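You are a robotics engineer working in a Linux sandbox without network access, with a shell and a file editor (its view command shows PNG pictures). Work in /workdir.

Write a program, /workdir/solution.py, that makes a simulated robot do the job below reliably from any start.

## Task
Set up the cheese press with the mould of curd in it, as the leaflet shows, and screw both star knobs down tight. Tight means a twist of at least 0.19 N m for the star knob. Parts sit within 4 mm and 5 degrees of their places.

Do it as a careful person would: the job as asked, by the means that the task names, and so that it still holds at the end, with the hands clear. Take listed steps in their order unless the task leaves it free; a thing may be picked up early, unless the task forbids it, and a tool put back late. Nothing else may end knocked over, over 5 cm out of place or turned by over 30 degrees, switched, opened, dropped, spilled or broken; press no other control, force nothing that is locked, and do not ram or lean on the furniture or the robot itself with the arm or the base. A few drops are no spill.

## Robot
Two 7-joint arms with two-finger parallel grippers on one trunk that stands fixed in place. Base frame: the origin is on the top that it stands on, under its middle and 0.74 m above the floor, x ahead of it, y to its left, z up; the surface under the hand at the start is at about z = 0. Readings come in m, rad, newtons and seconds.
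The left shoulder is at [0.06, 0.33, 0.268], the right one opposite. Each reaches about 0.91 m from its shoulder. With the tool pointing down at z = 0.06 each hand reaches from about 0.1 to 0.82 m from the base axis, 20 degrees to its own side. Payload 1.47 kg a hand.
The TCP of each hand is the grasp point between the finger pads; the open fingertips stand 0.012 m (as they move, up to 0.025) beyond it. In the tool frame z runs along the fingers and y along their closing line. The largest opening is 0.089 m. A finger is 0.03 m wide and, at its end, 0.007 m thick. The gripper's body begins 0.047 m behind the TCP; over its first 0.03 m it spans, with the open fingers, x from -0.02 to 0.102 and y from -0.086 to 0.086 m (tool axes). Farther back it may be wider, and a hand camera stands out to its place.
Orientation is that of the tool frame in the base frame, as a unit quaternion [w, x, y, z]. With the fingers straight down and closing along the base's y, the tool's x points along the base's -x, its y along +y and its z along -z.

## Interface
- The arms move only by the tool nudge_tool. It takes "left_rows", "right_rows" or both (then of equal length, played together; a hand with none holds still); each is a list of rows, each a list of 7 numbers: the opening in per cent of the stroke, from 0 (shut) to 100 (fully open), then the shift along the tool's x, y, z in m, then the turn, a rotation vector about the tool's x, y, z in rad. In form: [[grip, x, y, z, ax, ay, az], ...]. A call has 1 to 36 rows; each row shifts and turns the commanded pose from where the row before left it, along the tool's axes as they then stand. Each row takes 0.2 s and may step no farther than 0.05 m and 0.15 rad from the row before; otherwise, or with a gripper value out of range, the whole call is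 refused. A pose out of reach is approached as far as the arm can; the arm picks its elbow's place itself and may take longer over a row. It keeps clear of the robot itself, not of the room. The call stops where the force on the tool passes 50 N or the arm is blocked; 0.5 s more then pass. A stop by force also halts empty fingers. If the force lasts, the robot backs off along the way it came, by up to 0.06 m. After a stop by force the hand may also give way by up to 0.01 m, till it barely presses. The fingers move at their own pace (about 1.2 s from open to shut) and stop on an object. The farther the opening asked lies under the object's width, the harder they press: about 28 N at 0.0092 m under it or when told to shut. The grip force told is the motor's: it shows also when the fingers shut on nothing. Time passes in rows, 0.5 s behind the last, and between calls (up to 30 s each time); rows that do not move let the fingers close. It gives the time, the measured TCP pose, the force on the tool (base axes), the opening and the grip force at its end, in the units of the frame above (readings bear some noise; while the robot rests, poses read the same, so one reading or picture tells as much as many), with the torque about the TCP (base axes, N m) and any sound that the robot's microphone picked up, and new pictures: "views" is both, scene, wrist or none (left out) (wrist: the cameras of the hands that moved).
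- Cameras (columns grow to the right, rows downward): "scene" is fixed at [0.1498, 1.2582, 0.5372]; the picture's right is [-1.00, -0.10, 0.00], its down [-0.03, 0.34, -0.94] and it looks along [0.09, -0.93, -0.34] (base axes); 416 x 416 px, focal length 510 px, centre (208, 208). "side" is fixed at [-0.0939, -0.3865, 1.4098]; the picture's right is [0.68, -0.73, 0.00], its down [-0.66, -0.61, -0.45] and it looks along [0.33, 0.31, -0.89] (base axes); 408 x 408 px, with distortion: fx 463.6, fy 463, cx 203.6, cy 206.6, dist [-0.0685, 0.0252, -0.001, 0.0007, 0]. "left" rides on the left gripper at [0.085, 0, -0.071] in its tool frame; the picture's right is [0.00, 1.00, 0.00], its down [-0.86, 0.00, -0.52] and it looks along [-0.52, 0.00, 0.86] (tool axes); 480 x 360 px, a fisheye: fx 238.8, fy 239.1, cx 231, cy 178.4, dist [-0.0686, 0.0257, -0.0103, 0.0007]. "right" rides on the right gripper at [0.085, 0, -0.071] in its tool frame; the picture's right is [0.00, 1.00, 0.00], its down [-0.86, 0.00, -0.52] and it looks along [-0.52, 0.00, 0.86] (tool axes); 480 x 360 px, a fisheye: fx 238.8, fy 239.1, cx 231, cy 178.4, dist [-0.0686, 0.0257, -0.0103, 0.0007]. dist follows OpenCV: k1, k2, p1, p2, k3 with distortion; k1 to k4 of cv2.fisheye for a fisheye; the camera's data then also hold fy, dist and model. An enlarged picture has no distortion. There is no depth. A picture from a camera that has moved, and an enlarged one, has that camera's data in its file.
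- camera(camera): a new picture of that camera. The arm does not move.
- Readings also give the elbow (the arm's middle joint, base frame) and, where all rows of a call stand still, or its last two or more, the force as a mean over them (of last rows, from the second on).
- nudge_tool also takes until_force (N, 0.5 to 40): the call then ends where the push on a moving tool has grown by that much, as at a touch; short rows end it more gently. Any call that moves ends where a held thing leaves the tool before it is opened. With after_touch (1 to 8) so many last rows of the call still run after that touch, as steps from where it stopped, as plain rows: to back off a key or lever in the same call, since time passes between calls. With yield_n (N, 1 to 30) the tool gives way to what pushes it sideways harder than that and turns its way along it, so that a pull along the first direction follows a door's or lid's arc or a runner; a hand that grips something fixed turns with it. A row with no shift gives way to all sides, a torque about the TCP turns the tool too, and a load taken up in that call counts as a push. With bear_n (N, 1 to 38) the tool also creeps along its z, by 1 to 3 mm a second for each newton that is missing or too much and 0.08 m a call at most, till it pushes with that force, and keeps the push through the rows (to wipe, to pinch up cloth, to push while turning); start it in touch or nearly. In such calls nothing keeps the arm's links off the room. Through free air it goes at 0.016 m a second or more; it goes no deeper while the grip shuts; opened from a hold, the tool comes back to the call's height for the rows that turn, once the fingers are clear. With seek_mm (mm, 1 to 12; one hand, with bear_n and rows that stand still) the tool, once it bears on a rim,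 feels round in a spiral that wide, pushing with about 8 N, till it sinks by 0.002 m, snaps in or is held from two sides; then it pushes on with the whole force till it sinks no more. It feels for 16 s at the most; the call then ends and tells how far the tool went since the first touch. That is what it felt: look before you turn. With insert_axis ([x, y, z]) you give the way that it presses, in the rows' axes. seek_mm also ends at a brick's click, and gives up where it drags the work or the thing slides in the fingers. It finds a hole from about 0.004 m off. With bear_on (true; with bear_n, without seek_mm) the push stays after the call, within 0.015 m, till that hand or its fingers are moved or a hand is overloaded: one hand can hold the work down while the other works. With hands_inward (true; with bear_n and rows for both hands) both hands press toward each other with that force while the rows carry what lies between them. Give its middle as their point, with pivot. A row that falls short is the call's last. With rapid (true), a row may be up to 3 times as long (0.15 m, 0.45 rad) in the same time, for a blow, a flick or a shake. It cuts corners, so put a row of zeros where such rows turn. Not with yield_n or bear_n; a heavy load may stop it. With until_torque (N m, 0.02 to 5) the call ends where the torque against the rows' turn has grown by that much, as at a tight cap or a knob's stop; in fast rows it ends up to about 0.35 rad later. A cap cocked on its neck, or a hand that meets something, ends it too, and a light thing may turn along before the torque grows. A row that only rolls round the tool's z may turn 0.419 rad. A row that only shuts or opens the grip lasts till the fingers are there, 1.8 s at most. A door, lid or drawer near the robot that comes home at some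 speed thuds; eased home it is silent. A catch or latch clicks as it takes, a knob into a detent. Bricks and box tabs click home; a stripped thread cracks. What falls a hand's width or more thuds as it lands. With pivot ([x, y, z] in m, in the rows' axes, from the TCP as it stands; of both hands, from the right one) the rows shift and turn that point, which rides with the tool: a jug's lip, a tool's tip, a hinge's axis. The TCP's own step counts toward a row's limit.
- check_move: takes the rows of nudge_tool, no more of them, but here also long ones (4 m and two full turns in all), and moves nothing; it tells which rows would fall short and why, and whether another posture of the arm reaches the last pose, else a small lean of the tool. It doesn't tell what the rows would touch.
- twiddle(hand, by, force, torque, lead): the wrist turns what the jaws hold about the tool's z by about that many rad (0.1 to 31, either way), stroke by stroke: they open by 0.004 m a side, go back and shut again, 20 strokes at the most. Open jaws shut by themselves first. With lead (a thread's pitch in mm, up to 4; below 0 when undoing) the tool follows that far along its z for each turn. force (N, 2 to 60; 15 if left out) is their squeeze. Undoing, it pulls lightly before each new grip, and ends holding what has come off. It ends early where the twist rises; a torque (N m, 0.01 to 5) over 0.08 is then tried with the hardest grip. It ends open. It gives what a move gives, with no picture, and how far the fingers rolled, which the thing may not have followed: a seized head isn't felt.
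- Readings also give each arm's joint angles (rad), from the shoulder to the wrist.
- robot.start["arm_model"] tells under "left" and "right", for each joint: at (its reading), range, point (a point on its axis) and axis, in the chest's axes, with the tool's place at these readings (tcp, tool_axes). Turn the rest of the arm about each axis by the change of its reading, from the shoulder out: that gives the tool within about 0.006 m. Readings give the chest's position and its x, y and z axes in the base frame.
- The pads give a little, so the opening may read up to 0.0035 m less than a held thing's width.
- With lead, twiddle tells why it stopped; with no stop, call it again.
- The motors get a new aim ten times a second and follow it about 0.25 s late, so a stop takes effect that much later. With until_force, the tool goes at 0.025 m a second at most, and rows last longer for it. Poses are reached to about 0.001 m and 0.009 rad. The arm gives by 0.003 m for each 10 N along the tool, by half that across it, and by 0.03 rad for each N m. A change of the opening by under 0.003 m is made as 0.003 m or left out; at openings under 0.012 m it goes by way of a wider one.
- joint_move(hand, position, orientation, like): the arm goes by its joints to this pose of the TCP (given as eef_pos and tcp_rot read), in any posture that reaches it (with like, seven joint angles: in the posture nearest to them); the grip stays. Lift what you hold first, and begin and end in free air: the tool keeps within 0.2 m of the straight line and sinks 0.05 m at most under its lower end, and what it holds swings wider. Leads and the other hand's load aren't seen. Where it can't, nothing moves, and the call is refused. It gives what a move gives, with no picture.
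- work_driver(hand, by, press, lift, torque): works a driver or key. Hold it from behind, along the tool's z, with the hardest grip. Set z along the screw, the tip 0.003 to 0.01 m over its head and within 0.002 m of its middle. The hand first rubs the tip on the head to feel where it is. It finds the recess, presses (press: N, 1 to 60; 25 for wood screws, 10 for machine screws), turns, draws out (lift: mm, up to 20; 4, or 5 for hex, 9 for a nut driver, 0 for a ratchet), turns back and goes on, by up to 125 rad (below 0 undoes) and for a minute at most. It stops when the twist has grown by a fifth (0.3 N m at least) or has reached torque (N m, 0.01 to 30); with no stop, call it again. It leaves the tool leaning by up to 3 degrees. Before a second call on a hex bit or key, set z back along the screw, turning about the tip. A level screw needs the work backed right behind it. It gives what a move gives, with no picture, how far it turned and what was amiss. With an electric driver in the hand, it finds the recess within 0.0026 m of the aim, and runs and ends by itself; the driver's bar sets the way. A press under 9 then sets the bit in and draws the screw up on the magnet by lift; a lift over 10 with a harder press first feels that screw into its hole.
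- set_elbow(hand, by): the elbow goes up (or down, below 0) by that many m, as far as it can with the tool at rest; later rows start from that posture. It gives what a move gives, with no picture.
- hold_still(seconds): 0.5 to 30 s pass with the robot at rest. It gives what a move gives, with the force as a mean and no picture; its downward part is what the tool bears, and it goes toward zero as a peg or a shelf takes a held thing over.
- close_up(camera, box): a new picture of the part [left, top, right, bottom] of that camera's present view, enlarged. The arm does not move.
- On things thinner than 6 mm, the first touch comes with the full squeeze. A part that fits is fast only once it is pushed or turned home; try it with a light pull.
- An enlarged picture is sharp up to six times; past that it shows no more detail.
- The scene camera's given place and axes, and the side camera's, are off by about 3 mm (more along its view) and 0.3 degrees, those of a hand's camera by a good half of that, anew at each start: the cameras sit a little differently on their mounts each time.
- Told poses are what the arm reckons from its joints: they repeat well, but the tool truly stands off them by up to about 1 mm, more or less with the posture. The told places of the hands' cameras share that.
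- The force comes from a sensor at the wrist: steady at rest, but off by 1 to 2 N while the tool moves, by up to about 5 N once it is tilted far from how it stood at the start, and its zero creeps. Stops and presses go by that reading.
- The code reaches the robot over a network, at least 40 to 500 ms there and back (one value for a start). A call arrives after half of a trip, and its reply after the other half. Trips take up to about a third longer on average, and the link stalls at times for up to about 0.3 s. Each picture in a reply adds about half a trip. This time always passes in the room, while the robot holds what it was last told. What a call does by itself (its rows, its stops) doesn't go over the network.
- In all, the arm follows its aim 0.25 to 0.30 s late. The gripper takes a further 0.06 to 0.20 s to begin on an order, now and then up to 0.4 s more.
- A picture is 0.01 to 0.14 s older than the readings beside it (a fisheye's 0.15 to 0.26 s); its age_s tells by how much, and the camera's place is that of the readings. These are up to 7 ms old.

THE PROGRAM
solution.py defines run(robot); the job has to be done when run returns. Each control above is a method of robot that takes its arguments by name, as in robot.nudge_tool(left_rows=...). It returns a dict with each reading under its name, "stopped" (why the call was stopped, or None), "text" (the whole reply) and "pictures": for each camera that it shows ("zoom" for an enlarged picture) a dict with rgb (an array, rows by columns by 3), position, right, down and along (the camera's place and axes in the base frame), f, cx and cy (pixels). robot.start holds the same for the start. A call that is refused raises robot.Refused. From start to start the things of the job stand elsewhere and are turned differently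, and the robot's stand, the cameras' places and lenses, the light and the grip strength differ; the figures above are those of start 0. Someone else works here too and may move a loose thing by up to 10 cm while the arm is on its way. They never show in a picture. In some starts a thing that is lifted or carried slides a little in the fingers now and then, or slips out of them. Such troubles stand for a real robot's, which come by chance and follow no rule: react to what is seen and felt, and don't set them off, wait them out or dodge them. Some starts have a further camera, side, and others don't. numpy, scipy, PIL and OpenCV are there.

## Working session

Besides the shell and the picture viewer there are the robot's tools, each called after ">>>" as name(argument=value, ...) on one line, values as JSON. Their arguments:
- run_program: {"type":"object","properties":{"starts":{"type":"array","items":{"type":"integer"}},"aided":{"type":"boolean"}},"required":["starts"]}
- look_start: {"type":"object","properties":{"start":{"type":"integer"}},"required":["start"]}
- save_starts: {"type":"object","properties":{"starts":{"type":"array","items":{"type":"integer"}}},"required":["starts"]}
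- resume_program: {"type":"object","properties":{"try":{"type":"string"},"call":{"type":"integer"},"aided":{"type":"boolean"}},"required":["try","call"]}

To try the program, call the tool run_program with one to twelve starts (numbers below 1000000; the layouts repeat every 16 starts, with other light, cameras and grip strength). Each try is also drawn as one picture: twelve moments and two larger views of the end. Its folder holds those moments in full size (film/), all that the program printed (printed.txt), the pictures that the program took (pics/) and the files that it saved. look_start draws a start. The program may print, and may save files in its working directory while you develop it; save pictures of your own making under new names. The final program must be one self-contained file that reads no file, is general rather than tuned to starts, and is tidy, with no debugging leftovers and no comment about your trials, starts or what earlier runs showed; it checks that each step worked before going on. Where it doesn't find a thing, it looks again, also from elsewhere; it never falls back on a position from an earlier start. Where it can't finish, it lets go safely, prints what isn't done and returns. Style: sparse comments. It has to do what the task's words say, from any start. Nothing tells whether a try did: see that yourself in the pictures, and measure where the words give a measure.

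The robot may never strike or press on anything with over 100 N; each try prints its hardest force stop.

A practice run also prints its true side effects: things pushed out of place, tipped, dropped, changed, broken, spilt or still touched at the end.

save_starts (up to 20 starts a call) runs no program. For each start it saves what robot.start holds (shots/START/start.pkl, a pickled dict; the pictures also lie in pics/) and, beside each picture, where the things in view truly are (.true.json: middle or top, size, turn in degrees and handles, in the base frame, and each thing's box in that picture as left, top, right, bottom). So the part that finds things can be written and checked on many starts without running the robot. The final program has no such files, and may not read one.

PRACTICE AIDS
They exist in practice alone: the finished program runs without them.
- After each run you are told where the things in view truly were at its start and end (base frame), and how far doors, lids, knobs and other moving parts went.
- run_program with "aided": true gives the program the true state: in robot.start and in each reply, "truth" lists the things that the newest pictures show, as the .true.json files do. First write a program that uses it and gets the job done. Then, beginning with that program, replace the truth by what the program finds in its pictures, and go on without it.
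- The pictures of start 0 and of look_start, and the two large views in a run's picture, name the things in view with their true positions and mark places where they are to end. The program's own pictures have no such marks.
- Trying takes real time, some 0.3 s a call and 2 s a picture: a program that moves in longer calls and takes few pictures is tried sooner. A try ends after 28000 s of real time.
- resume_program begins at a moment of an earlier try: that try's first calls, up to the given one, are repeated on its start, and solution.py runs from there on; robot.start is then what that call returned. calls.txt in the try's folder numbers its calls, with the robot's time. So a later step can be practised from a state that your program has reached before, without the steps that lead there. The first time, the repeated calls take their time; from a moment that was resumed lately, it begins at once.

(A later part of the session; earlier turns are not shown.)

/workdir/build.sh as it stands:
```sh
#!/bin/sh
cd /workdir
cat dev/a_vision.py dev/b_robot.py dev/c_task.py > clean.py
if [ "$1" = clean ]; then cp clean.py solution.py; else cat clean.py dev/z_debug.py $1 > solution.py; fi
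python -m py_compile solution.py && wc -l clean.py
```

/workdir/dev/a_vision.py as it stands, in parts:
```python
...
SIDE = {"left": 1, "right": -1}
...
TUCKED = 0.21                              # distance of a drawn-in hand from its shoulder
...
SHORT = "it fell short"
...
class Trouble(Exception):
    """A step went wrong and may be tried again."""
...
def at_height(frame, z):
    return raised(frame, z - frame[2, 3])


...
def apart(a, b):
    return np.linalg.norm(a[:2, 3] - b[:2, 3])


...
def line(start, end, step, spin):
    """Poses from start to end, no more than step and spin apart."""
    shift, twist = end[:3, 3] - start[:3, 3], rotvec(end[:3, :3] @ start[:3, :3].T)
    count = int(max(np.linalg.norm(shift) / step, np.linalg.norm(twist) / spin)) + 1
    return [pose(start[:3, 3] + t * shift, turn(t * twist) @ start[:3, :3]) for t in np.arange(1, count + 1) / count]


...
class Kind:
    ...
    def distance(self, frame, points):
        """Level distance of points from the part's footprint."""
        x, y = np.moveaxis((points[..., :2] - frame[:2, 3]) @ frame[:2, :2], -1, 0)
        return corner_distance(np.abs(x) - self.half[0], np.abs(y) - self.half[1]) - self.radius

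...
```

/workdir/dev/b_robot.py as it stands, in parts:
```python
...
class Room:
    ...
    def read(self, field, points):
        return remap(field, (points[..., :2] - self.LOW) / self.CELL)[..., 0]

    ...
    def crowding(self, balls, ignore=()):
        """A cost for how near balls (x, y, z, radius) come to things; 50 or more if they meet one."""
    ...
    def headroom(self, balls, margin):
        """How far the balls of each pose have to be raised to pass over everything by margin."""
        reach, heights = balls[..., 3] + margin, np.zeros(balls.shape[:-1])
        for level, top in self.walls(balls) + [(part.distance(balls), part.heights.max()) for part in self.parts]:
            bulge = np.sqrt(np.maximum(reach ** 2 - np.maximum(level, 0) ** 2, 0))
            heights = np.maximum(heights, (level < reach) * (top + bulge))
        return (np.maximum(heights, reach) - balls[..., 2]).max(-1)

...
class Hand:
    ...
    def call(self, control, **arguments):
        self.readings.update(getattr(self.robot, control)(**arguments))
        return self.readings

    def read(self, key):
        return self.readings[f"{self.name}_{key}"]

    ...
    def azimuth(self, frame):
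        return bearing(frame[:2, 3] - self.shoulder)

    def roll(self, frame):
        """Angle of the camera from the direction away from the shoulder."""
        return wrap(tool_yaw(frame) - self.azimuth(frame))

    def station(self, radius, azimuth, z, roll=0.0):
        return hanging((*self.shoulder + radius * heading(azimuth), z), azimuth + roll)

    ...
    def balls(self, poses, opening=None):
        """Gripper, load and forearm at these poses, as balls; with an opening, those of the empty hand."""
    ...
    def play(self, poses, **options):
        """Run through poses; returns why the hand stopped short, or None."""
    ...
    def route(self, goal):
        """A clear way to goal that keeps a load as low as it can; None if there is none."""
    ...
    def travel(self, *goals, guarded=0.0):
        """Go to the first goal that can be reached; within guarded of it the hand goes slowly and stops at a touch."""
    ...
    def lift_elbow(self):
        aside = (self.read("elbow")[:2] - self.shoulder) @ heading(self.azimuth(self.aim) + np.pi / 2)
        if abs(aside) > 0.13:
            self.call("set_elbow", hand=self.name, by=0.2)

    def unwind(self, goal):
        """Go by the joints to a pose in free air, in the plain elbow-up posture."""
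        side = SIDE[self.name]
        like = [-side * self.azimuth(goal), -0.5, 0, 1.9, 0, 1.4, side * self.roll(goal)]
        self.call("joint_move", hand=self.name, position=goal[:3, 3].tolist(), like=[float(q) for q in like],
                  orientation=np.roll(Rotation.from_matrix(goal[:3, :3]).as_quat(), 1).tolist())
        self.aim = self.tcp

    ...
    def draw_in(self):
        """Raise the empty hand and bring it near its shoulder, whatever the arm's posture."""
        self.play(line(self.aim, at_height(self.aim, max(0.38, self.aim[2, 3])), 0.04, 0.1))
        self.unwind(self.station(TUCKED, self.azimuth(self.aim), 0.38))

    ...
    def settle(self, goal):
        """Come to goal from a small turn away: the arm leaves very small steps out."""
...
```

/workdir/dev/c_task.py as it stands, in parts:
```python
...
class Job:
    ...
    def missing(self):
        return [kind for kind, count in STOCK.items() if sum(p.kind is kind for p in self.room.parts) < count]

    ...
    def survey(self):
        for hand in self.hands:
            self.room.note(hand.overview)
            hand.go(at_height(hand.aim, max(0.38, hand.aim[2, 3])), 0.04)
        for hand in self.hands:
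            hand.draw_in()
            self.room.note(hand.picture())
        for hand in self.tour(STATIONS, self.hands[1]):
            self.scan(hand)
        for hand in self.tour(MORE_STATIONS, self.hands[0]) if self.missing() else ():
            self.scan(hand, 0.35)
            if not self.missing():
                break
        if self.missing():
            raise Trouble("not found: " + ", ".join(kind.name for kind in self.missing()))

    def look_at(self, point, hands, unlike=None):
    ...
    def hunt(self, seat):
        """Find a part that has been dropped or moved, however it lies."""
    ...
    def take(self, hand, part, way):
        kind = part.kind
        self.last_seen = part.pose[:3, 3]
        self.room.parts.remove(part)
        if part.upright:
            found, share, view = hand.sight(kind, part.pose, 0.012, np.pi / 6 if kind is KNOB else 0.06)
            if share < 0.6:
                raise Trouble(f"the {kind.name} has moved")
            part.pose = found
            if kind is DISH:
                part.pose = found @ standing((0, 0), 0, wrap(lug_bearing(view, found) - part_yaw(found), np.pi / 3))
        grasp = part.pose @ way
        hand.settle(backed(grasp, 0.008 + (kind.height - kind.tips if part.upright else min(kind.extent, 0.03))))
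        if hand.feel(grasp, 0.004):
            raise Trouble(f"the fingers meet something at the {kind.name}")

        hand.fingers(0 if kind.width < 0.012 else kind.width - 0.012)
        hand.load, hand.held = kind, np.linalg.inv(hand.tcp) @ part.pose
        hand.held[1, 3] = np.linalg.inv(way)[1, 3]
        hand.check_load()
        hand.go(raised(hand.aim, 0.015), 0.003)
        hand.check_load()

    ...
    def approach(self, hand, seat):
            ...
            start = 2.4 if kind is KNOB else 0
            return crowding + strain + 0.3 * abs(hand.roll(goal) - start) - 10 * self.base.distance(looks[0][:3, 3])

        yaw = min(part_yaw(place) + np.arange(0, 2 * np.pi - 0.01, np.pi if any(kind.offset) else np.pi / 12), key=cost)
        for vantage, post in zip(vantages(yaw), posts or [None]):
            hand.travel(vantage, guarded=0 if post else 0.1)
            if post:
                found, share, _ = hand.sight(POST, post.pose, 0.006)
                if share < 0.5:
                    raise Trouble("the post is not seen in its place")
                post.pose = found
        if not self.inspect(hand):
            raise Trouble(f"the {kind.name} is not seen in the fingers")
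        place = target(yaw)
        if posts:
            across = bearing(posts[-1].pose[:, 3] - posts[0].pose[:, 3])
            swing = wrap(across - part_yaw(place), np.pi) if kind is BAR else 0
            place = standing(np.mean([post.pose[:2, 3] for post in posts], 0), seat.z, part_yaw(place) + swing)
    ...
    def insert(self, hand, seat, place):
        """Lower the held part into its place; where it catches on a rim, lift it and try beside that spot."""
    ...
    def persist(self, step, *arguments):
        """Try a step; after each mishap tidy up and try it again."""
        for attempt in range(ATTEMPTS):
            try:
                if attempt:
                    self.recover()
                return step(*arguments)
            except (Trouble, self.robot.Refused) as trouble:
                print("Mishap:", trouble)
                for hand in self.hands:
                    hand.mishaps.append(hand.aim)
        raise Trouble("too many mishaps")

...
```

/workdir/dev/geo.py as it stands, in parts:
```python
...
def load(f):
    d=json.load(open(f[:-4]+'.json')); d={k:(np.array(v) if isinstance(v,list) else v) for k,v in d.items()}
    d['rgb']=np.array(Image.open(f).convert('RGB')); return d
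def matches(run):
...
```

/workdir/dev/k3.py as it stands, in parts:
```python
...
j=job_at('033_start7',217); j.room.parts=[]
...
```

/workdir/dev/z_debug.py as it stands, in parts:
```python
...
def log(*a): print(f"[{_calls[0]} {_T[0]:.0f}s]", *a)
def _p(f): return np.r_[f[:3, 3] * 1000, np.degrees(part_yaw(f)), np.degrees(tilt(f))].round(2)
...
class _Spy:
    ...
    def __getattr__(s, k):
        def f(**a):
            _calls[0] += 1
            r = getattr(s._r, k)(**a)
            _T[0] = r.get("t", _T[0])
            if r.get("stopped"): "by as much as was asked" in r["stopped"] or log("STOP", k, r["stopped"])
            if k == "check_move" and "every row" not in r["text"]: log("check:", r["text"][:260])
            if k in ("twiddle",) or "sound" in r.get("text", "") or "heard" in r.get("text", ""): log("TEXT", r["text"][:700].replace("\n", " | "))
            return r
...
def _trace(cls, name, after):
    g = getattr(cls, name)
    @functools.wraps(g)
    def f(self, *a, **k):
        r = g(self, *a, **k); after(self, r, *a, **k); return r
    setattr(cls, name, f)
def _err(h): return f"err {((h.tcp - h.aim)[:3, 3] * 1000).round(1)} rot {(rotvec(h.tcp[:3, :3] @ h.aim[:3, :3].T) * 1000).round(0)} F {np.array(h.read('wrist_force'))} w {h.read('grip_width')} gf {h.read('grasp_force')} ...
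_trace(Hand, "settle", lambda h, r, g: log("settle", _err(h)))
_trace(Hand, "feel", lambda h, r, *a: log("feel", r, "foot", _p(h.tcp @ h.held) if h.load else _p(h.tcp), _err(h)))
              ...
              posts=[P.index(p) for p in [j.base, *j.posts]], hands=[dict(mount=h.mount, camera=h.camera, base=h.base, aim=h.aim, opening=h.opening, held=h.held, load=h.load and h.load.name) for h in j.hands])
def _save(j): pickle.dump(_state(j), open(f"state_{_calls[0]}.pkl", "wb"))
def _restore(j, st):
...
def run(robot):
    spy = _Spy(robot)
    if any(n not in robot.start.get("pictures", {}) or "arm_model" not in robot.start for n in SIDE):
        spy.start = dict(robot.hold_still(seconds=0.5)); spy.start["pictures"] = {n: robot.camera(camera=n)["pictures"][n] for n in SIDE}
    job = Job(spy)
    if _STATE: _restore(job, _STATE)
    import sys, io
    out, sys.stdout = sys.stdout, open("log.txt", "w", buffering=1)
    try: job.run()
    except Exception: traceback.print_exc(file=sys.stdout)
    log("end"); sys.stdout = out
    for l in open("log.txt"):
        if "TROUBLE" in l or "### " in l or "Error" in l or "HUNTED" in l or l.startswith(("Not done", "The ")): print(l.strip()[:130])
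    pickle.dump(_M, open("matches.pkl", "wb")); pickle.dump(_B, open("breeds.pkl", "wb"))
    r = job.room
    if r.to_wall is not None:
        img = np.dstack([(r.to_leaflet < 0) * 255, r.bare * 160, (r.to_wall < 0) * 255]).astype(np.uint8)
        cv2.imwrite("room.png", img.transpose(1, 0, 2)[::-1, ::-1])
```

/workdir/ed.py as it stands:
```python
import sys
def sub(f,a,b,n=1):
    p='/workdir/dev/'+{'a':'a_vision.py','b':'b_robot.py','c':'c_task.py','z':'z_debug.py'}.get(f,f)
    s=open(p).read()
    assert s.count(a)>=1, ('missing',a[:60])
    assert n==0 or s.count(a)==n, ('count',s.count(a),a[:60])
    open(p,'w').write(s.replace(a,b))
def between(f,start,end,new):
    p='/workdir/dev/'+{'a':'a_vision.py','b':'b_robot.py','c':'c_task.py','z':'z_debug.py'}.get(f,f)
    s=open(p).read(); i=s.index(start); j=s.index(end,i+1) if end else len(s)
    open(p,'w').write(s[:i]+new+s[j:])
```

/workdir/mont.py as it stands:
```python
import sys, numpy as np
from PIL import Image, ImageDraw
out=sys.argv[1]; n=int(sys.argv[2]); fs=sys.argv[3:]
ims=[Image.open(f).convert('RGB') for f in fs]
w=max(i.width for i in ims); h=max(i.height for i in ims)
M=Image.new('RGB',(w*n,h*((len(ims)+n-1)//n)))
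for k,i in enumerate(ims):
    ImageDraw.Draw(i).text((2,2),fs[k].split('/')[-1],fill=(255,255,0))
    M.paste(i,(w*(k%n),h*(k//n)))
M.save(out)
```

```bash
cd /workdir; cat runs/035_start7/log.txt | cut -c1-200; grep -n "def strain\|def draw_in\|def park\|mishaps" dev/b_robot.py dev/c_task.py; sed -n '/def lift_elbow/,/def settle/p' dev/b_robot.py
```

```text
[350 0s] q [1.403, 0.422, -2.866, 2.115, -3.026, -1.436, 1.372] [ 114.9  -531.4   339.4    15.4     0.11] [0.086, -0.2586, 0.5562]
[351 618s] unwind right [ 0.005 -0.564 -0.003  2.061  0.     1.644 -0.002]
[351 618s] ### OK (0.3, 0, 0.4, 0) [ 0.005 -0.564 -0.003  2.061  0.     1.644 -0.002] [ 359.5  -329.9   399.8     0.23    0.11]
[351 618s] end
dev/b_robot.py:145:        self.mishaps = []              # the poses at which they happened
dev/b_robot.py:192:    def strain(self, frame, *others):
dev/b_robot.py:195:        likeness = [np.exp(-(apart(frame, p) / 0.04) ** 2 - 5 * ((frame - p)[:3, :3] ** 2).sum()) for p in self.mishaps]
dev/b_robot.py:336:    def draw_in(self):
dev/b_robot.py:341:    def park(self):
dev/c_task.py:596:                    hand.mishaps.append(hand.aim)
dev/c_task.py:597:        raise Trouble("too many mishaps")
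    def lift_elbow(self):
        aside = (self.read("elbow")[:2] - self.shoulder) @ heading(self.azimuth(self.aim) + np.pi / 2)
        if abs(aside) > 0.13:
            self.call("set_elbow", hand=self.name, by=0.2)

    def unwind(self, goal):
        """Go by the joints to a pose in free air, in the plain elbow-up posture."""
        side = SIDE[self.name]
        like = [-side * self.azimuth(goal), -0.5, 0, 1.9, 0, 1.4, side * self.roll(goal)]
        self.call("joint_move", hand=self.name, position=goal[:3, 3].tolist(), like=[float(q) for q in like],
                  orientation=np.roll(Rotation.from_matrix(goal[:3, :3]).as_quat(), 1).tolist())
        self.aim = self.tcp

    @property
    def contorted(self):
        angles = self.read("joint angles")
        return max(abs(angles[2]), abs(angles[4])) > 1.6

    def draw_in(self):
        """Raise the empty hand and bring it near its shoulder, whatever the arm's posture."""
        self.play(line(self.aim, at_height(self.aim, max(0.38, self.aim[2, 3])), 0.04, 0.1))
        self.unwind(self.station(TUCKED, self.azimuth(self.aim), 0.38))

    def park(self):
        """Put the empty hand aside, with the arm in its plain posture."""
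        self.opening = 0.03
        goal = self.station(TUCKED, SIDE[self.name] * 1.3, 0.34, np.copysign(np.pi / 2, self.roll(self.aim)))
        if self.contorted or apart(self.aim, goal) > 0.015:
            if self.route(goal) is None:
                self.draw_in()
            self.travel(goal)
            self.unwind(goal)

    def settle(self, goal):
```

```bash
cd /workdir; cat > /tmp/p3.py <<'E'
import sys; sys.path.insert(0,'/workdir')
from ed import *
between('b','    def unwind(self','    @property\n    def contorted','''    def unwind(self, goal):
        """Go by the joints to a pose in free air, in the plain elbow-up posture; returns whether there was a way."""
        side = SIDE[self.name]
        like = [-side * self.azimuth(goal), -0.5, 0, 1.9, 0, 1.4, side * self.roll(goal)]
        try:
            self.call("joint_move", hand=self.name, position=goal[:3, 3].tolist(), like=[float(q) for q in like],
                      orientation=np.roll(Rotation.from_matrix(goal[:3, :3]).as_quat(), 1).tolist())
        except self.robot.Refused:
            return False
        self.aim = self.tcp
        return True

''')
between('b','    def draw_in(self','    def settle(self','''    def draw_in(self):
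        """Raise the empty hand and bring it near its shoulder, whatever the arm's posture."""
        self.play(line(self.aim, at_height(self.aim, max(0.38, self.aim[2, 3])), 0.04, 0.1))
        others = [self.station(radius, azimuth, 0.4) for radius in (0.3, 0.4) for azimuth in (0, -0.7, 0.7)]
        others.sort(key=lambda goal: self.room.crowding(self.balls([goal])))
        if not any(map(self.unwind, [self.station(TUCKED, self.azimuth(self.aim), 0.38), *others])):
            raise Trouble(f"the {self.name} arm cannot be drawn in")

    def park(self):
        """Put the empty hand aside, with the arm in its plain posture."""
        self.opening = 0.03
        goal = self.station(TUCKED, SIDE[self.name] * 1.3, 0.34, np.copysign(np.pi / 2, self.roll(self.aim)))
        if self.contorted or apart(self.aim, goal) > 0.015:
            self.lift_elbow()
            poses = self.route(goal)
            if poses is None or self.play(poses) or not self.unwind(goal):
                self.draw_in()
                self.travel(goal)

''')
sub('c','except (Trouble, self.robot.Refused) as trouble:','except (Trouble, ValueError, self.robot.Refused) as trouble:')
sub('z','''if "TROUBLE" in l or "### " in l''','''if l.startswith("Mishap") or "### " in l''')
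E
python /tmp/p3.py; ./build.sh
cat > st.py <<'E'
import sys,glob,re
for f in sorted(glob.glob(f'/workdir/runs/{sys.argv[1]}*/log.txt')):
    L=open(f).read()
    print(f.split('/')[-2], 'took',L.count('TOOK'),'down',L.count('SET DOWN'),'tight',re.findall(r'TIGHT (\w+) \[.*?, .*?, (.*?)\] (\S+)',L),'misses',len(re.findall(r'feel True foot',L)),'stops',re.findall(r'STOP \w+ stopped in row \d+ \(\w+ hand\): (.{0,40})',L.replace('the torque grew','').replace('STOP nudge_tool stopped in row','STOP x stopped in row')) and [s for s in re.findall(r'STOP .*?\): (.{0,40})',L) if 'torque' not in s and 'left the tool' not in s])
E
```

```text
1582 clean.py
```

>>> run_program(starts=[106,107,108,109,110,111])

```text
start 106: the program ran to its end; ended at 1193 s after 544 calls; force stops 0; side effects: none; picture: runs/036_start106/film.png
truly, at the start (base frame, m): press base middle [0.36, -0.087, 0.111], turned -89.0 degrees; whey dish middle [0.415, 0.242, 0.012], turned -110.0 degrees; curd mould middle [0.376, -0.297, 0.037], turned -79.0 degrees; follower disc middle [0.183, 0.188, 0.019], turned -90.0 degrees; pusher block middle [0.333, -0.442, 0.032], turned -83.0 degrees; press bar middle [0.225, -0.101, 0.009], turned 91.0 degrees; press spring middle [0.33, 0.083, 0.018], turned 8.0 degrees; thrust washer middle [0.182, -0.412, 0.005], turned -56.0 degrees; press spring middle [0.501, -0.182, 0.018], turned 58.0 degrees; thrust washer middle [0.159, -0.121, 0.005], turned 97.0 degrees; star knob middle [0.531, -0.403, 0.014], turned 177.0 degrees; star knob middle [0.075, -0.209, 0.014], turned 113.0 degrees; leaflet middle [0.654, 0.182, 0.133], turned -91.0 degrees
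truly, at the end (base frame, m): press base middle [0.36, -0.087, 0.111], turned -90.0 degrees; whey dish middle [0.36, -0.087, 0.042], turned 148.0 degrees; curd mould middle [0.361, -0.087, 0.071], turned 12.0 degrees; follower disc middle [0.361, -0.086, 0.103], turned -55.0 degrees; pusher block middle [0.36, -0.086, 0.129], turned 11.0 degrees; press bar middle [0.36, -0.087, 0.159], turned 91.0 degrees; press spring middle [0.359, 0.001, 0.186], turned 68.0 degrees; thrust washer middle [0.359, 0.001, 0.208], turned -97.0 degrees; press spring middle [0.361, -0.175, 0.186], turned 104.0 degrees; thrust washer middle [0.361, -0.175, 0.208], turned 97.0 degrees; star knob middle [0.361, -0.175, 0.228], turned -74.0 degrees; star knob middle [0.359, 0.001, 0.228], turned -180.0 degrees
Mishap: the left hand stopped: stopped in row 11 (left hand): the held thing left the tool; the commanded pose is now the measured
[184 353s] HUNTED follower disc [ 240.91   -4.77   26.87 -177.42   13.69] axis [-0.2364 -0.0107  0.9716] seated False
Mishap: the pusher block is not properly in the fingers
[228 456s] HUNTED pusher block [ 291.41 -503.58    0.    147.93    0.  ] axis [0. 0. 1.] seated False
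The press is set up and both knobs are tight.

start 107: the program ran to its end; ended at 1042 s after 521 calls; force stops 0; side effects: none; picture: runs/036_start107/film.png
truly, at the start (base frame, m): press base middle [0.359, 0.06, 0.111], turned -87.0 degrees; whey dish middle [0.317, 0.288, 0.012], turned -22.0 degrees; curd mould middle [0.363, -0.192, 0.037], turned 178.0 degrees; follower disc middle [0.32, 0.443, 0.019], turned -106.0 degrees; pusher block middle [0.157, -0.184, 0.032], turned -34.0 degrees; press bar middle [0.131, 0.071, 0.009], turned -83.0 degrees; press spring middle [0.224, 0.161, 0.018], turned 123.0 degrees; thrust washer middle [0.234, 0.03, 0.005], turned 116.0 degrees; press spring middle [0.159, 0.286, 0.018], turned -13.0 degrees; thrust washer middle [0.227, -0.105, 0.005], turned -137.0 degrees; star knob middle [0.496, -0.088, 0.014], turned -157.0 degrees; star knob middle [0.371, -0.391, 0.014], turned 46.0 degrees; leaflet middle [0.6, 0.337, 0.133], turned -97.0 degrees
truly, at the end (base frame, m): press base middle [0.359, 0.06, 0.111], turned -87.0 degrees; whey dish middle [0.359, 0.06, 0.042], turned -90.0 degrees; curd mould middle [0.359, 0.06, 0.071], turned -106.0 degrees; follower disc middle [0.359, 0.06, 0.103], turned -178.0 degrees; pusher block middle [0.358, 0.06, 0.129], turned -52.0 degrees; press bar middle [0.359, 0.06, 0.159], turned 93.0 degrees; press spring middle [0.363, -0.028, 0.186], turned -4.0 degrees; thrust washer middle [0.355, 0.147, 0.208], turned 125.0 degrees; press spring middle [0.355, 0.147, 0.186], turned -51.0 degrees; thrust washer middle [0.363, -0.028, 0.208], turned -134.0 degrees; star knob middle [0.355, 0.148, 0.228], turned 167.0 degrees; star knob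 middle [0.363, -0.028, 0.228], turned 166.0 degrees
Mishap: the left hand stopped: stopped in row 18 (left hand): the held thing left the tool; the commanded pose is now the measured
[358 682s] HUNTED thrust washer [209.48 108.74   0.    -5.27   0.  ] axis [0. 0. 1.] seated False
The press is set up and both knobs are tight.

start 108: the program ran to its end; ended at 1002 s after 524 calls; force stops 0; side effects: none; picture: runs/036_start108/film.png
truly, at the start (base frame, m): press base middle [0.351, 0.155, 0.111], turned 5.0 degrees; whey dish middle [0.439, 0.479, 0.012], turned 149.0 degrees; curd mould middle [0.567, -0.041, 0.037], turned 103.0 degrees; follower disc middle [0.201, 0.506, 0.019], turned -87.0 degrees; pusher block middle [0.417, -0.057, 0.032], turned 3.0 degrees; press bar middle [0.13, 0.021, 0.009], turned 103.0 degrees; press spring middle [0.298, 0.439, 0.018], turned -176.0 degrees; thrust washer middle [0.109, 0.204, 0.005], turned 50.0 degrees; press spring middle [0.211, 0.331, 0.018], turned -86.0 degrees; thrust washer middle [0.351, -0.089, 0.005], turned -177.0 degrees; star knob middle [0.268, 0.368, 0.014], turned -172.0 degrees; star knob middle [0.529, 0.142, 0.014], turned 156.0 degrees; leaflet middle [0.656, 0.455, 0.133], turned -87.0 degrees
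truly, at the end (base frame, m): press base middle [0.351, 0.155, 0.111], turned 5.0 degrees; whey dish middle [0.352, 0.154, 0.042], turned 124.0 degrees; curd mould middle [0.351, 0.155, 0.071], turned 78.0 degrees; follower disc middle [0.351, 0.154, 0.103], turned 177.0 degrees; pusher block middle [0.351, 0.155, 0.129], turned -7.0 degrees; press bar middle [0.352, 0.154, 0.159], turned -175.0 degrees; press spring middle [0.264, 0.147, 0.186], turned 147.0 degrees; thrust washer middle [0.439, 0.163, 0.208], turned -21.0 degrees; press spring middle [0.439, 0.163, 0.186], turned 129.0 degrees; thrust washer middle [0.264, 0.146, 0.208], turned -126.0 degrees; star knob middle [0.264, 0.146, 0.228], turned -161.0 degrees; star knob middle [0.439, 0.163, 0.228], turned 33.0 degrees
Mishap: the follower disc is not properly in the fingers
[171 286s] HUNTED follower disc [209.32 434.31   0.   117.24   0.  ] axis [0. 0. 1.] seated False
The press is set up and both knobs are tight.

start 109: the program ran to its end; ended at 1045 s after 534 calls; force stops 0; side effects: none; picture: runs/036_start109/film.png
truly, at the start (base frame, m): press base middle [0.374, -0.059, 0.111], turned -94.0 degrees; whey dish middle [0.418, 0.174, 0.012], turned 93.0 degrees; curd mould middle [0.554, -0.359, 0.037], turned 150.0 degrees; follower disc middle [0.124, -0.027, 0.019], turned -106.0 degrees; pusher block middle [0.351, -0.361, 0.032], turned 112.0 degrees; press bar middle [0.246, -0.105, 0.009], turned -89.0 degrees; press spring middle [0.06, 0.135, 0.018], turned 167.0 degrees; thrust washer middle [0.232, -0.29, 0.005], turned -95.0 degrees; press spring middle [0.29, 0.19, 0.018], turned -126.0 degrees; thrust washer middle [0.223, -0.398, 0.005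], turned -140.0 degrees; star knob middle [0.153, -0.183, 0.014], turned 167.0 degrees; star knob middle [0.408, -0.438, 0.014], turned -40.0 degrees; leaflet middle [0.624, 0.25, 0.133], turned -89.0 degrees
truly, at the end (base frame, m): press base middle [0.374, -0.059, 0.111], turned -95.0 degrees; whey dish middle [0.374, -0.059, 0.042], turned 24.0 degrees; curd mould middle [0.374, -0.058, 0.071], turned -124.0 degrees; follower disc middle [0.374, -0.059, 0.103], turned -141.0 degrees; pusher block middle [0.374, -0.059, 0.129], turned 153.0 degrees; press bar middle [0.374, -0.059, 0.159], turned -95.0 degrees; press spring middle [0.38, 0.028, 0.186], turned -178.0 degrees; thrust washer middle [0.366, -0.147, 0.208], turned -52.0 degrees; press spring middle [0.366, -0.147, 0.186], turned -56.0 degrees; thrust washer middle [0.381, 0.028, 0.208], turned 171.0 degrees; star knob middle [0.381, 0.029, 0.228], turned -66.0 degrees; star knob middle [0.367, -0.147, 0.228], turned 38.0 degrees
Mishap: the star knob has moved
[387 721s] HUNTED star knob [ 408.09 -438.02    0.   -160.77    0.  ] axis [0. 0. 1.] seated False
The press is set up and both knobs are tight.

start 110: the program ran to its end; ended at 903 s after 456 calls; force stops 0; side effects: none; picture: runs/036_start110/film.png
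truly, at the start (base frame, m): press base middle [0.352, 0.096, 0.111], turned -93.0 degrees; whey dish middle [0.419, 0.306, 0.012], turned -96.0 degrees; curd mould middle [0.42, -0.101, 0.037], turned -100.0 degrees; follower disc middle [0.196, 0.318, 0.019], turned -81.0 degrees; pusher block middle [0.393, -0.297, 0.032], turned 163.0 degrees; press bar middle [0.178, 0.082, 0.009], turned -94.0 degrees; press spring middle [0.293, 0.374, 0.018], turned 116.0 degrees; thrust washer middle [0.316, -0.168, 0.005], turned 155.0 degrees; press spring middle [0.438, 0.43, 0.018], turned -154.0 degrees; thrust washer middle [0.284, -0.257, 0.005], turned 125.0 degrees; star knob middle [0.497, 0.016, 0.014], turned -124.0 degrees; star knob middle [0.151, -0.145, 0.014], turned -169.0 degrees; leaflet middle [0.634, 0.36, 0.133], turned -95.0 degrees
truly, at the end (base frame, m): press base middle [0.352, 0.096, 0.111], turned -93.0 degrees; whey dish middle [0.353, 0.095, 0.042], turned 147.0 degrees; curd mould middle [0.352, 0.096, 0.071], turned -149.0 degrees; follower disc middle [0.353, 0.096, 0.103], turned -114.0 degrees; pusher block middle [0.353, 0.096, 0.129], turned -155.0 degrees; press bar middle [0.353, 0.097, 0.159], turned 87.0 degrees; press spring middle [0.347, 0.009, 0.186], turned 160.0 degrees; thrust washer middle [0.347, 0.009, 0.208], turned -178.0 degrees; press spring middle [0.357, 0.185, 0.186], turned 94.0 degrees; thrust washer middle [0.357, 0.185, 0.208], turned 136.0 degrees; star knob middle [0.347, 0.009, 0.228], turned -50.0 degrees; star knob middle [0.357, 0.184, 0.228], turned -109.0 degrees
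The press is set up and both knobs are tight.
Mishap: the right hand finds no clear way

start 111: the program ran to its end; ended at 72 s after 44 calls; force stops 0; side effects: none; picture: runs/036_start111/film.png
truly, at the start (base frame, m): press base middle [0.419, 0.149, 0.111], turned 132.0 degrees; whey dish middle [0.606, 0.282, 0.012], turned -163.0 degrees; curd mould middle [0.307, -0.037, 0.037], turned -163.0 degrees; follower disc middle [0.278, 0.429, 0.019], turned -177.0 degrees; pusher block middle [0.098, 0.204, 0.032], turned -170.0 degrees; press bar middle [0.298, 0.268, 0.009], turned -136.0 degrees; press spring middle [0.496, 0.52, 0.018], turned 126.0 degrees; thrust washer middle [0.104, -0.051, 0.005], turned -20.0 degrees; press spring middle [0.412, 0.391, 0.018], turned -159.0 degrees; thrust washer middle [0.281, -0.194, 0.005], turned -8.0 degrees; star knob middle [0.194, 0.089, 0.014], turned -178.0 degrees; star knob middle [0.151, -0.108, 0.014], turned 140.0 degrees
truly, at the end (base frame, m): press base middle [0.419, 0.149, 0.111], turned 132.0 degrees; whey dish middle [0.606, 0.282, 0.012], turned -163.0 degrees; curd mould middle [0.307, -0.037, 0.037], turned -163.0 degrees; follower disc middle [0.278, 0.429, 0.019], turned -177.0 degrees; pusher block middle [0.098, 0.204, 0.032], turned -170.0 degrees; press bar middle [0.298, 0.268, 0.009], turned -136.0 degrees; press spring middle [0.496, 0.52, 0.018], turned 126.0 degrees; thrust washer middle [0.104, -0.051, 0.005], turned -20.0 degrees; press spring middle [0.412, 0.391, 0.018], turned -159.0 degrees; thrust washer middle [0.281, -0.194, 0.005], turned -8.0 degrees; star knob middle [0.194, 0.089, 0.014], turned -178.0 degrees; star knob middle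 [0.151, -0.108, 0.014], turned 140.0 degrees
Mishap: not found: press base, press bar, whey dish, follower disc, pusher block, press spring
Mishap: None is not in list
Mishap: None is not in list
Mishap: None is not in list
Mishap: None is not in list
Mishap: None is not in list
Mishap: None is not in list
Mishap: None is not in list
Not done: whey dish, curd mould, follower disc, pusher block, press bar, press spring, press spring, thrust washer, thrust washer,
```

```bash
cd /workdir; python st.py 036; cut -c1-190 runs/036_start111/log.txt | head -60; tail -12 runs/036_start110/log.txt | cut -c1-200; python mont.py m.png 3 runs/036_start111/room.png runs/036_start111/pics/000_side.png runs/036_start111/pics/000_scene.png runs/036_start111/pics/000_left.png runs/036_start111/pics/000_right.png 2>&1 | tail -1; ls runs/036_start111/pics | grep png | tr '\n' ' '
```

```text
036_start106 took 15 down 3 tight [('True', '0.28', '-0.01'), ('True', '0.3', '0.0')] misses 13 stops []
036_start107 took 14 down 2 tight [('True', '0.31', '0.0'), ('True', '0.28', '-0.01')] misses 8 stops []
036_start108 took 14 down 3 tight [('True', '0.28', '-0.01'), ('True', '0.31', '-0.02')] misses 10 stops []
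036_start109 took 15 down 4 tight [('True', '0.31', '0.0'), ('True', '0.3', '0.0')] misses 14 stops []
036_start110 took 12 down 1 tight [('True', '0.31', '-0.02'), ('True', '0.28', '-0.01')] misses 6 stops []
036_start111 took 0 down 0 tight [] misses 0 stops []
[4 8s] unwind left [-0.559 -0.883  0.089  2.286  0.075  1.735 -0.117]
[7 14s] unwind right [ 0.654 -0.89   0.096  2.29   0.075  1.735 -0.115]
[11 22s] unwind left [-1.52  -0.935  0.119  2.428  0.096  1.644  1.428]
[15 24s] match 1 thrust washer 1.00 [ 278.14 -195.36    0.      0.      0.  ] d [ 0.76 -1.21  0.  ]
[16 24s] match 2 thrust washer 1.00 [103.34 -52.58   0.     0.     0.  ] d [ 0.25 -1.08  0.  ]
[17 24s] match 3 whey dish 0.55 [318.84 -40.75   0.     0.     0.  ] d [-5.04 -3.35  0.  ]
[18 24s] match 4 curd mould 0.97 [304.73 -39.63   0.     0.     0.  ] d [-0.97  1.6   0.  ]
[18 24s] scan right [ 142.7  -115.3   339.9    69.06    0.36] missing ['press base', 'press bar', 'whey dish', 'follower disc', 'pusher block', 'press spring', 'star knob']
[22 34s] match 5 star knob 0.86 [193.09  87.4    0.     1.47   0.  ] d [-0.32 -0.92  0.  ]
[23 34s] match 6 star knob 0.81 [ 149.72 -109.08    0.     19.49    0.  ] d [-0.17 -5.5   0.  ]
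[24 34s] match 7 pusher block 0.40 [138.86 174.83   0.     0.     0.  ] d [-0.23 -5.19  0.  ]
[24 34s] scan right [381.7  -58.2  339.2   40.39   0.11] missing ['press base', 'press bar', 'whey dish', 'follower disc', 'pusher block', 'press spring']
[24 34s] route right None to [ 458.   -290.07  340.      5.73    0.  ] None
[27 44s] scan right [ 296.6  -377.5   339.7   -11.14    0.26] missing ['press base', 'press bar', 'whey dish', 'follower disc', 'pusher block', 'press spring']
[30 55s] unwind right [-1.436 -0.93   0.075  2.429  0.058  1.639  1.484]
[30 55s] route left None to [143.34 115.63 340.   -68.75   0.  ] None
[30 55s] route left None to [381.23  59.43 340.   -40.11   0.  ] None
[30 55s] route left None to [458.   290.07 340.    -5.73   0.  ] None
[30 55s] route left None to [295.22 377.68 340.    11.46   0.  ] None
[30 55s] route left None to [ 53.28 100.1  340.   -91.67   0.  ] None
[30 55s] route left None to [223.29   9.17 340.   -63.03   0.  ] None
[30 55s] route left None to [266.33 188.84 340.   -34.38   0.  ] None
[30 55s] route left None to [457.72  -4.99 340.   -40.11   0.  ] None
[30 55s] route left None to [537.67 182.24 340.   -17.19   0.  ] None
[30 55s] route left None to [489.9  462.98 340.    17.19   0.  ] None
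[30 55s] route left None to [215.4  525.83 340.    51.57   0.  ] None
[30 55s] route right None to [  53.28 -100.1   340.     91.67    0.  ] None
[30 55s] route right None to [223.29  -9.17 340.    63.03   0.  ] None
[30 55s] route right None to [ 266.33 -188.84  340.     34.38    0.  ] None
[30 55s] route right None to [457.72   4.99 340.    40.11   0.  ] None
[30 55s] route right None to [ 537.67 -182.24  340.     17.19    0.  ] None
[30 55s] route right None to [ 489.9  -462.98  340.    -17.19    0.  ] None
[30 55s] route right None to [ 215.4  -525.83  340.    -51.57    0.  ] None
[30 55s] TROUBLE not found: press base, press bar, whey dish, follower disc, pusher block, press spring
Mishap: not found: press base, press bar, whey dish, follower disc, pusher block, press spring
Mishap: None is not in list
Mishap: None is not in list
Mishap: None is not in list
Mishap: None is not in list
Mishap: None is not in list
Mishap: None is not in list
Mishap: None is not in list
[44 72s] TROUBLE too many mishaps
Not done: whey dish, curd mould, follower disc, pusher block, press bar, press spring, press spring, thrust washer, thrust washer, star knob, star knob
[44 72s] end
[434 852s] fingers 0.026 err [ 0.2 -0.1 -0.3] rot [ 4. -3. -1.] F [-0.6 -0.2 -0.1] w 0.0371 gf 27.6
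[439 866s] fingers 0.026 err [0.1 0.  0.4] rot [ 4. -3.  5.] F [-0.3 -0.8  0.1] w 0.0371 gf 28.8
[444 878s] fingers 0.026 err [-0.   0.  -0.2] rot [3. 4. 4.] F [-0.3 -0.1 -0.1] w 0.0371 gf 27.7
[445 881s] STOP nudge_tool stopped in row 10 (right hand): the torque grew by the amount asked; the commanded pose is now the measured one
[448 884s] TIGHT True [0.05, -0.09, 0.28] -0.01
[449 886s] fingers 0.056 err [ 0.5  0.  -0.8] rot [-1. -6.  7.] F [-0.4 -0.4 -0.3] w 0.0561 gf 0.1
The press is set up and both knobs are tight.
[454 901s] unwind right [-1.086 -0.883 -0.096  2.286 -0.075  1.737  0.119]
[454 901s] route right None to [ 116.17 -532.35  340.   -164.48    0.  ] None
[454 901s] TROUBLE the right hand finds no clear way
Mishap: the right hand finds no clear way
[456 903s] end
000_left.png 000_right.png 000_scene.png 000_side.png 006_left.png 010_right.png 017_right.png 018_zoom.png 020_zoom.png 021_zoom.png 022_zoom.png 026_right.png 027_zoom.png 028_zoom.png 029_zoom.png 033_right.png 
```

```bash
cd /workdir; R=runs/036_start111; python mont.py m.png 4 $R/room.png $R/pics/000_side.png $R/pics/006_left.png $R/pics/010_right.png runs/036_start110/room.png $R/pics/017_right.png $R/pics/026_right.png $R/pics/033_right.png
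```

```text
(no output)
```

View /workdir/m.png

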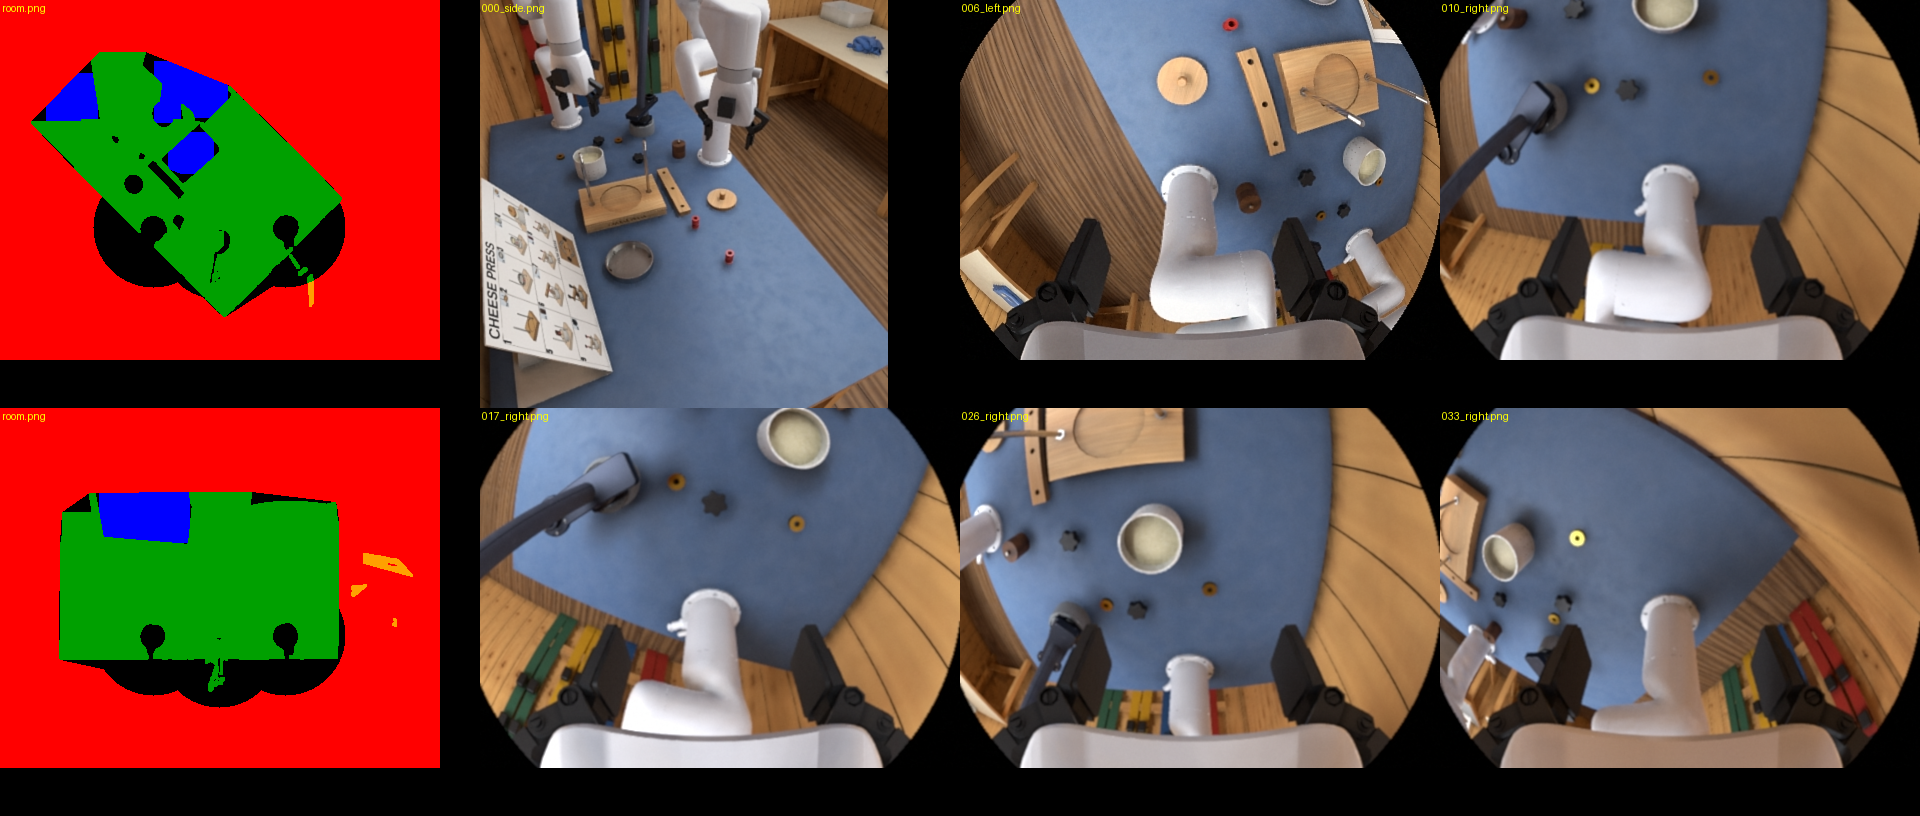

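```bash
cd /workdir; tail -9 runs/036_start110/calls.txt; grep -n -B3 -A3 "has moved" runs/036_start109/log.txt | cut -c1-200 | head -12; cat > /tmp/p4.py <<'E'
import sys; sys.path.insert(0,'/workdir')
from ed import *
sub('b','''        """How far the balls of each pose have to be raised to pass over everything by margin."""
        reach, heights = balls[..., 3] + margin, np.zeros(balls.shape[:-1])
        for level, top in self.walls(balls) + [(part.distance(balls), part.heights.max()) for part in self.parts]:
''','''        """How far the balls of each pose have to be raised to pass over everything; the first pose is clear of walls."""
        reach, heights = balls[..., 3] + margin, np.zeros(balls.shape[:-1])
        (wall, ceiling), leaflet = self.walls(balls)
        walls = [(wall + np.clip((reach - wall)[0].max() + 0.002, 0, 0.04), ceiling), leaflet]
        for level, top in walls + [(part.distance(balls), part.heights.max()) for part in self.parts]:
''')
sub('b','''        others = [self.station(radius, azimuth, 0.4) for radius in (0.3, 0.4) for azimuth in (0, -0.7, 0.7)]
        others.sort(key=lambda goal: self.room.crowding(self.balls([goal])))
        if not any(map(self.unwind, [self.station(TUCKED, self.azimuth(self.aim), 0.38), *others])):
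''','''        goals = [self.station(TUCKED, self.azimuth(self.aim), 0.38, roll) for roll in (0, np.pi / 2)]
        goals += [self.station(radius, azimuth, 0.4) for radius in (0.3, 0.4) for azimuth in (0, -0.7, 0.7)]
        if not any(map(self.unwind, sorted(goals, key=lambda goal: self.room.crowding(self.balls([goal])) >= 50))):
''')
sub('z','def _save(j): pickle.dump','def _save(j): j.base and pickle.dump')
sub('z','''            r = getattr(s._r, k)(**a)
''','''            try: r = getattr(s._r, k)(**a)
            except s.Refused as e: log("REFUSED", k, str(e)[:150]); raise
''')
sub('z','''_trace(Hand, "settle"''','''_trace(Hand, "play", lambda h, r, *a, **k: r == SHORT and log("SHORT", h.name, _p(h.tcp), "for", _p(a[0][-1]), h.read("joint angles")))
_trace(Hand, "settle"''')
E
python /tmp/p4.py; ./build.sh
```

```text
448 883.8 s nudge_tool
449 885.5 s nudge_tool
450 888.3 s nudge_tool
451 888.5 s check_move
452 896.3 s nudge_tool
453 897.5 s nudge_tool
454 900.9 s joint_move
455 901.8 s nudge_tool
456 902.8 s nudge_tool
336-[374 702s] match 171 thrust washer 0.85 [380.46  29.19 204.   -49.31   0.  ] d [ 0.35 -0.51  0.  ]
337-[374 702s] === FITTED thrust washer [380.11  29.7  204.   -49.31   0.  ] rel base [ 88.1031   0.4865 204.    ]
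338-[378 708s] match 172 star knob 0.56 [ 407.8  -437.36    0.     19.76    0.  ] d [-1.16  0.57  0.  ]
339:[378 708s] TROUBLE the star knob has moved
340:Mishap: the star knob has moved
341-[383 714s] breed 173 star knob 1 [0.52 0.52 0.52 0.51] [0.69] [ 416.39 -442.29    4.73  -40.53   17.13] axis [-0.25  0.16  0.96] 1.7s
342-[384 714s] breed 174 star knob 1 [0.51 0.51 0.49 0.49] [0.72] [ 411.41 -439.06    3.76   80.17    6.79] axis [-0.12  0.01  0.99] 0.8s
343-[387 721s] breed 175 star knob 2 [0.5  0.5  0.5  0.49] [0.74, 0.69] [ 409.88 -439.07   -0.52 -159.16    5.86] axis [-0.1   0.03  0.99] 1.4s
1584 clean.py
```

```bash
cd /workdir; cat > /tmp/p5.py <<'E'
import sys; sys.path.insert(0,'/workdir')
from ed import *
sub('c','''        if self.missing():
            raise Trouble("not found: " + ", ".join(kind.name for kind in self.missing()))
''','''        if self.base is None:
            raise Trouble("the press base is nowhere to be seen")
        for seat in self.seats:
            if seat.kind in self.missing():
                self.hunt(seat)
''')
sub('c','''            if share < 0.6:
                raise Trouble(f"the {kind.name} has moved")''','''            if share < 0.5:
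                raise Trouble(f"the {kind.name} has moved")''')
E
python /tmp/p5.py; ./build.sh; python mont.py m.png 2 runs/036_start109/ov_172.jpg runs/036_start106/film/$(ls runs/036_start106/film | tail -1); cat > dev/shares.py <<'E'
import sys,glob,pickle,collections,numpy as np
D=collections.defaultdict(list)
for f in sorted(glob.glob(f'runs/{sys.argv[1]}*/matches.pkl')):
    M=pickle.load(open(f,'rb')); best={}
    for m in M:
        key=(m['call'],m['kind'],'hand' if m['tool'] is not None else f"span{m['spans'][0]}")
        best[key]=max(best.get(key,0),m['share'])
    for k,v in best.items(): D[k[1:]].append(v)
for k in sorted(D): print(k,len(D[k]),np.sort(D[k])[:6].round(2),np.median(D[k]).round(2))
E
python dev/shares.py 03[46]
```

```text
1587 clean.py
('curd mould', 'hand') 8 [0.73 0.74 0.75 0.78 0.79 0.79] 0.79
('curd mould', 'span0.006') 8 [0.88 0.91 0.91 0.91 0.91 0.93] 0.91
('curd mould', 'span0.012') 17 [0.77 0.77 0.87 0.88 0.88 0.88] 0.97
('follower disc', 'hand') 13 [0.73 0.75 0.76 0.76 0.77 0.77] 0.78
('follower disc', 'span0.006') 8 [0.68 0.7  0.72 0.73 0.73 0.74] 0.73
('follower disc', 'span0.012') 21 [0.78 0.89 0.9  0.91 0.91 0.92] 0.94
('post', 'span0.006') 65 [0.68 0.76 0.81 0.82 0.82 0.87] 0.96
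('post', 'span0.01') 108 [0.66 0.69 0.69 0.72 0.72 0.74] 0.94
('press bar', 'hand') 12 [0.78 0.78 0.8  0.8  0.87 0.89] 0.89
('press bar', 'span0.006') 8 [0.77 0.8  0.8  0.82 0.82 0.83] 0.82
('press bar', 'span0.012') 17 [0.48 1.   1.   1.   1.   1.  ] 1.0
('press base', 'span0.012') 8 [0.95 0.96 0.97 0.97 0.97 0.98] 0.97
('press spring', 'hand') 33 [0.81 0.82 0.84 0.84 0.85 0.86] 0.88
('press spring', 'span0.006') 16 [0.69 0.7  0.72 0.72 0.74 0.74] 0.75
('press spring', 'span0.012') 44 [0.29 0.32 0.6  0.98 0.98 0.99] 1.0
('pusher block', 'hand') 9 [0.71 0.79 0.8  0.8  0.81 0.82] 0.81
('pusher block', 'span0.006') 8 [0.69 0.78 0.79 0.81 0.82 0.82] 0.82
('pusher block', 'span0.012') 23 [0.4  0.4  0.4  0.51 0.54 0.85] 0.95
('star knob', 'hand') 22 [0.58 0.65 0.65 0.67 0.67 0.67] 0.7
('star knob', 'span0.012') 41 [0.27 0.56 0.62 0.67 0.7  0.7 ] 0.84
('thrust washer', 'hand') 22 [0.81 0.85 0.85 0.85 0.85 0.88] 0.89
('thrust washer', 'span0.006') 16 [0.8  0.82 0.82 0.82 0.84 0.84] 0.85
('thrust washer', 'span0.012') 45 [1. 1. 1. 1. 1. 1.] 1.0
('whey dish', 'hand') 8 [0.7  0.7  0.72 0.73 0.76 0.77] 0.75
('whey dish', 'span0.006') 8 [0.61 0.8  0.84 0.84 0.85 0.86] 0.85
('whey dish', 'span0.012') 19 [0.35 0.48 0.55 0.8  0.84 0.84] 0.9
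```

View /workdir/m.png

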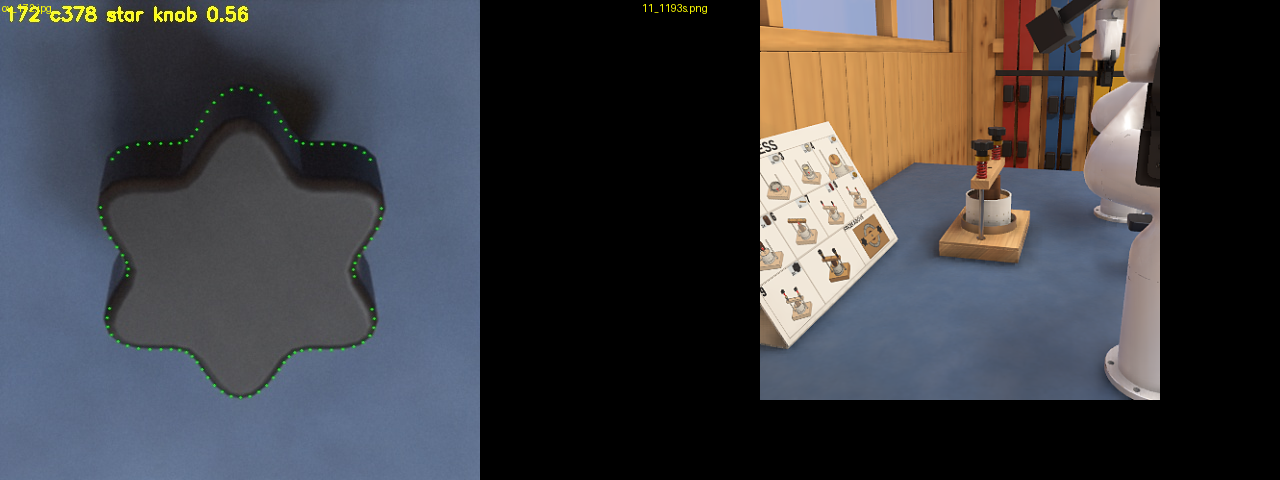

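```bash
cd /workdir; python - <<'E'
from ed import *
sub('c','''            if share < 0.5:
                raise Trouble(f"the {kind.name} has moved")''','''            if share < 0.45:
                raise Trouble(f"the {kind.name} has moved")''')
E
./build.sh
```

```text
1587 clean.py
```

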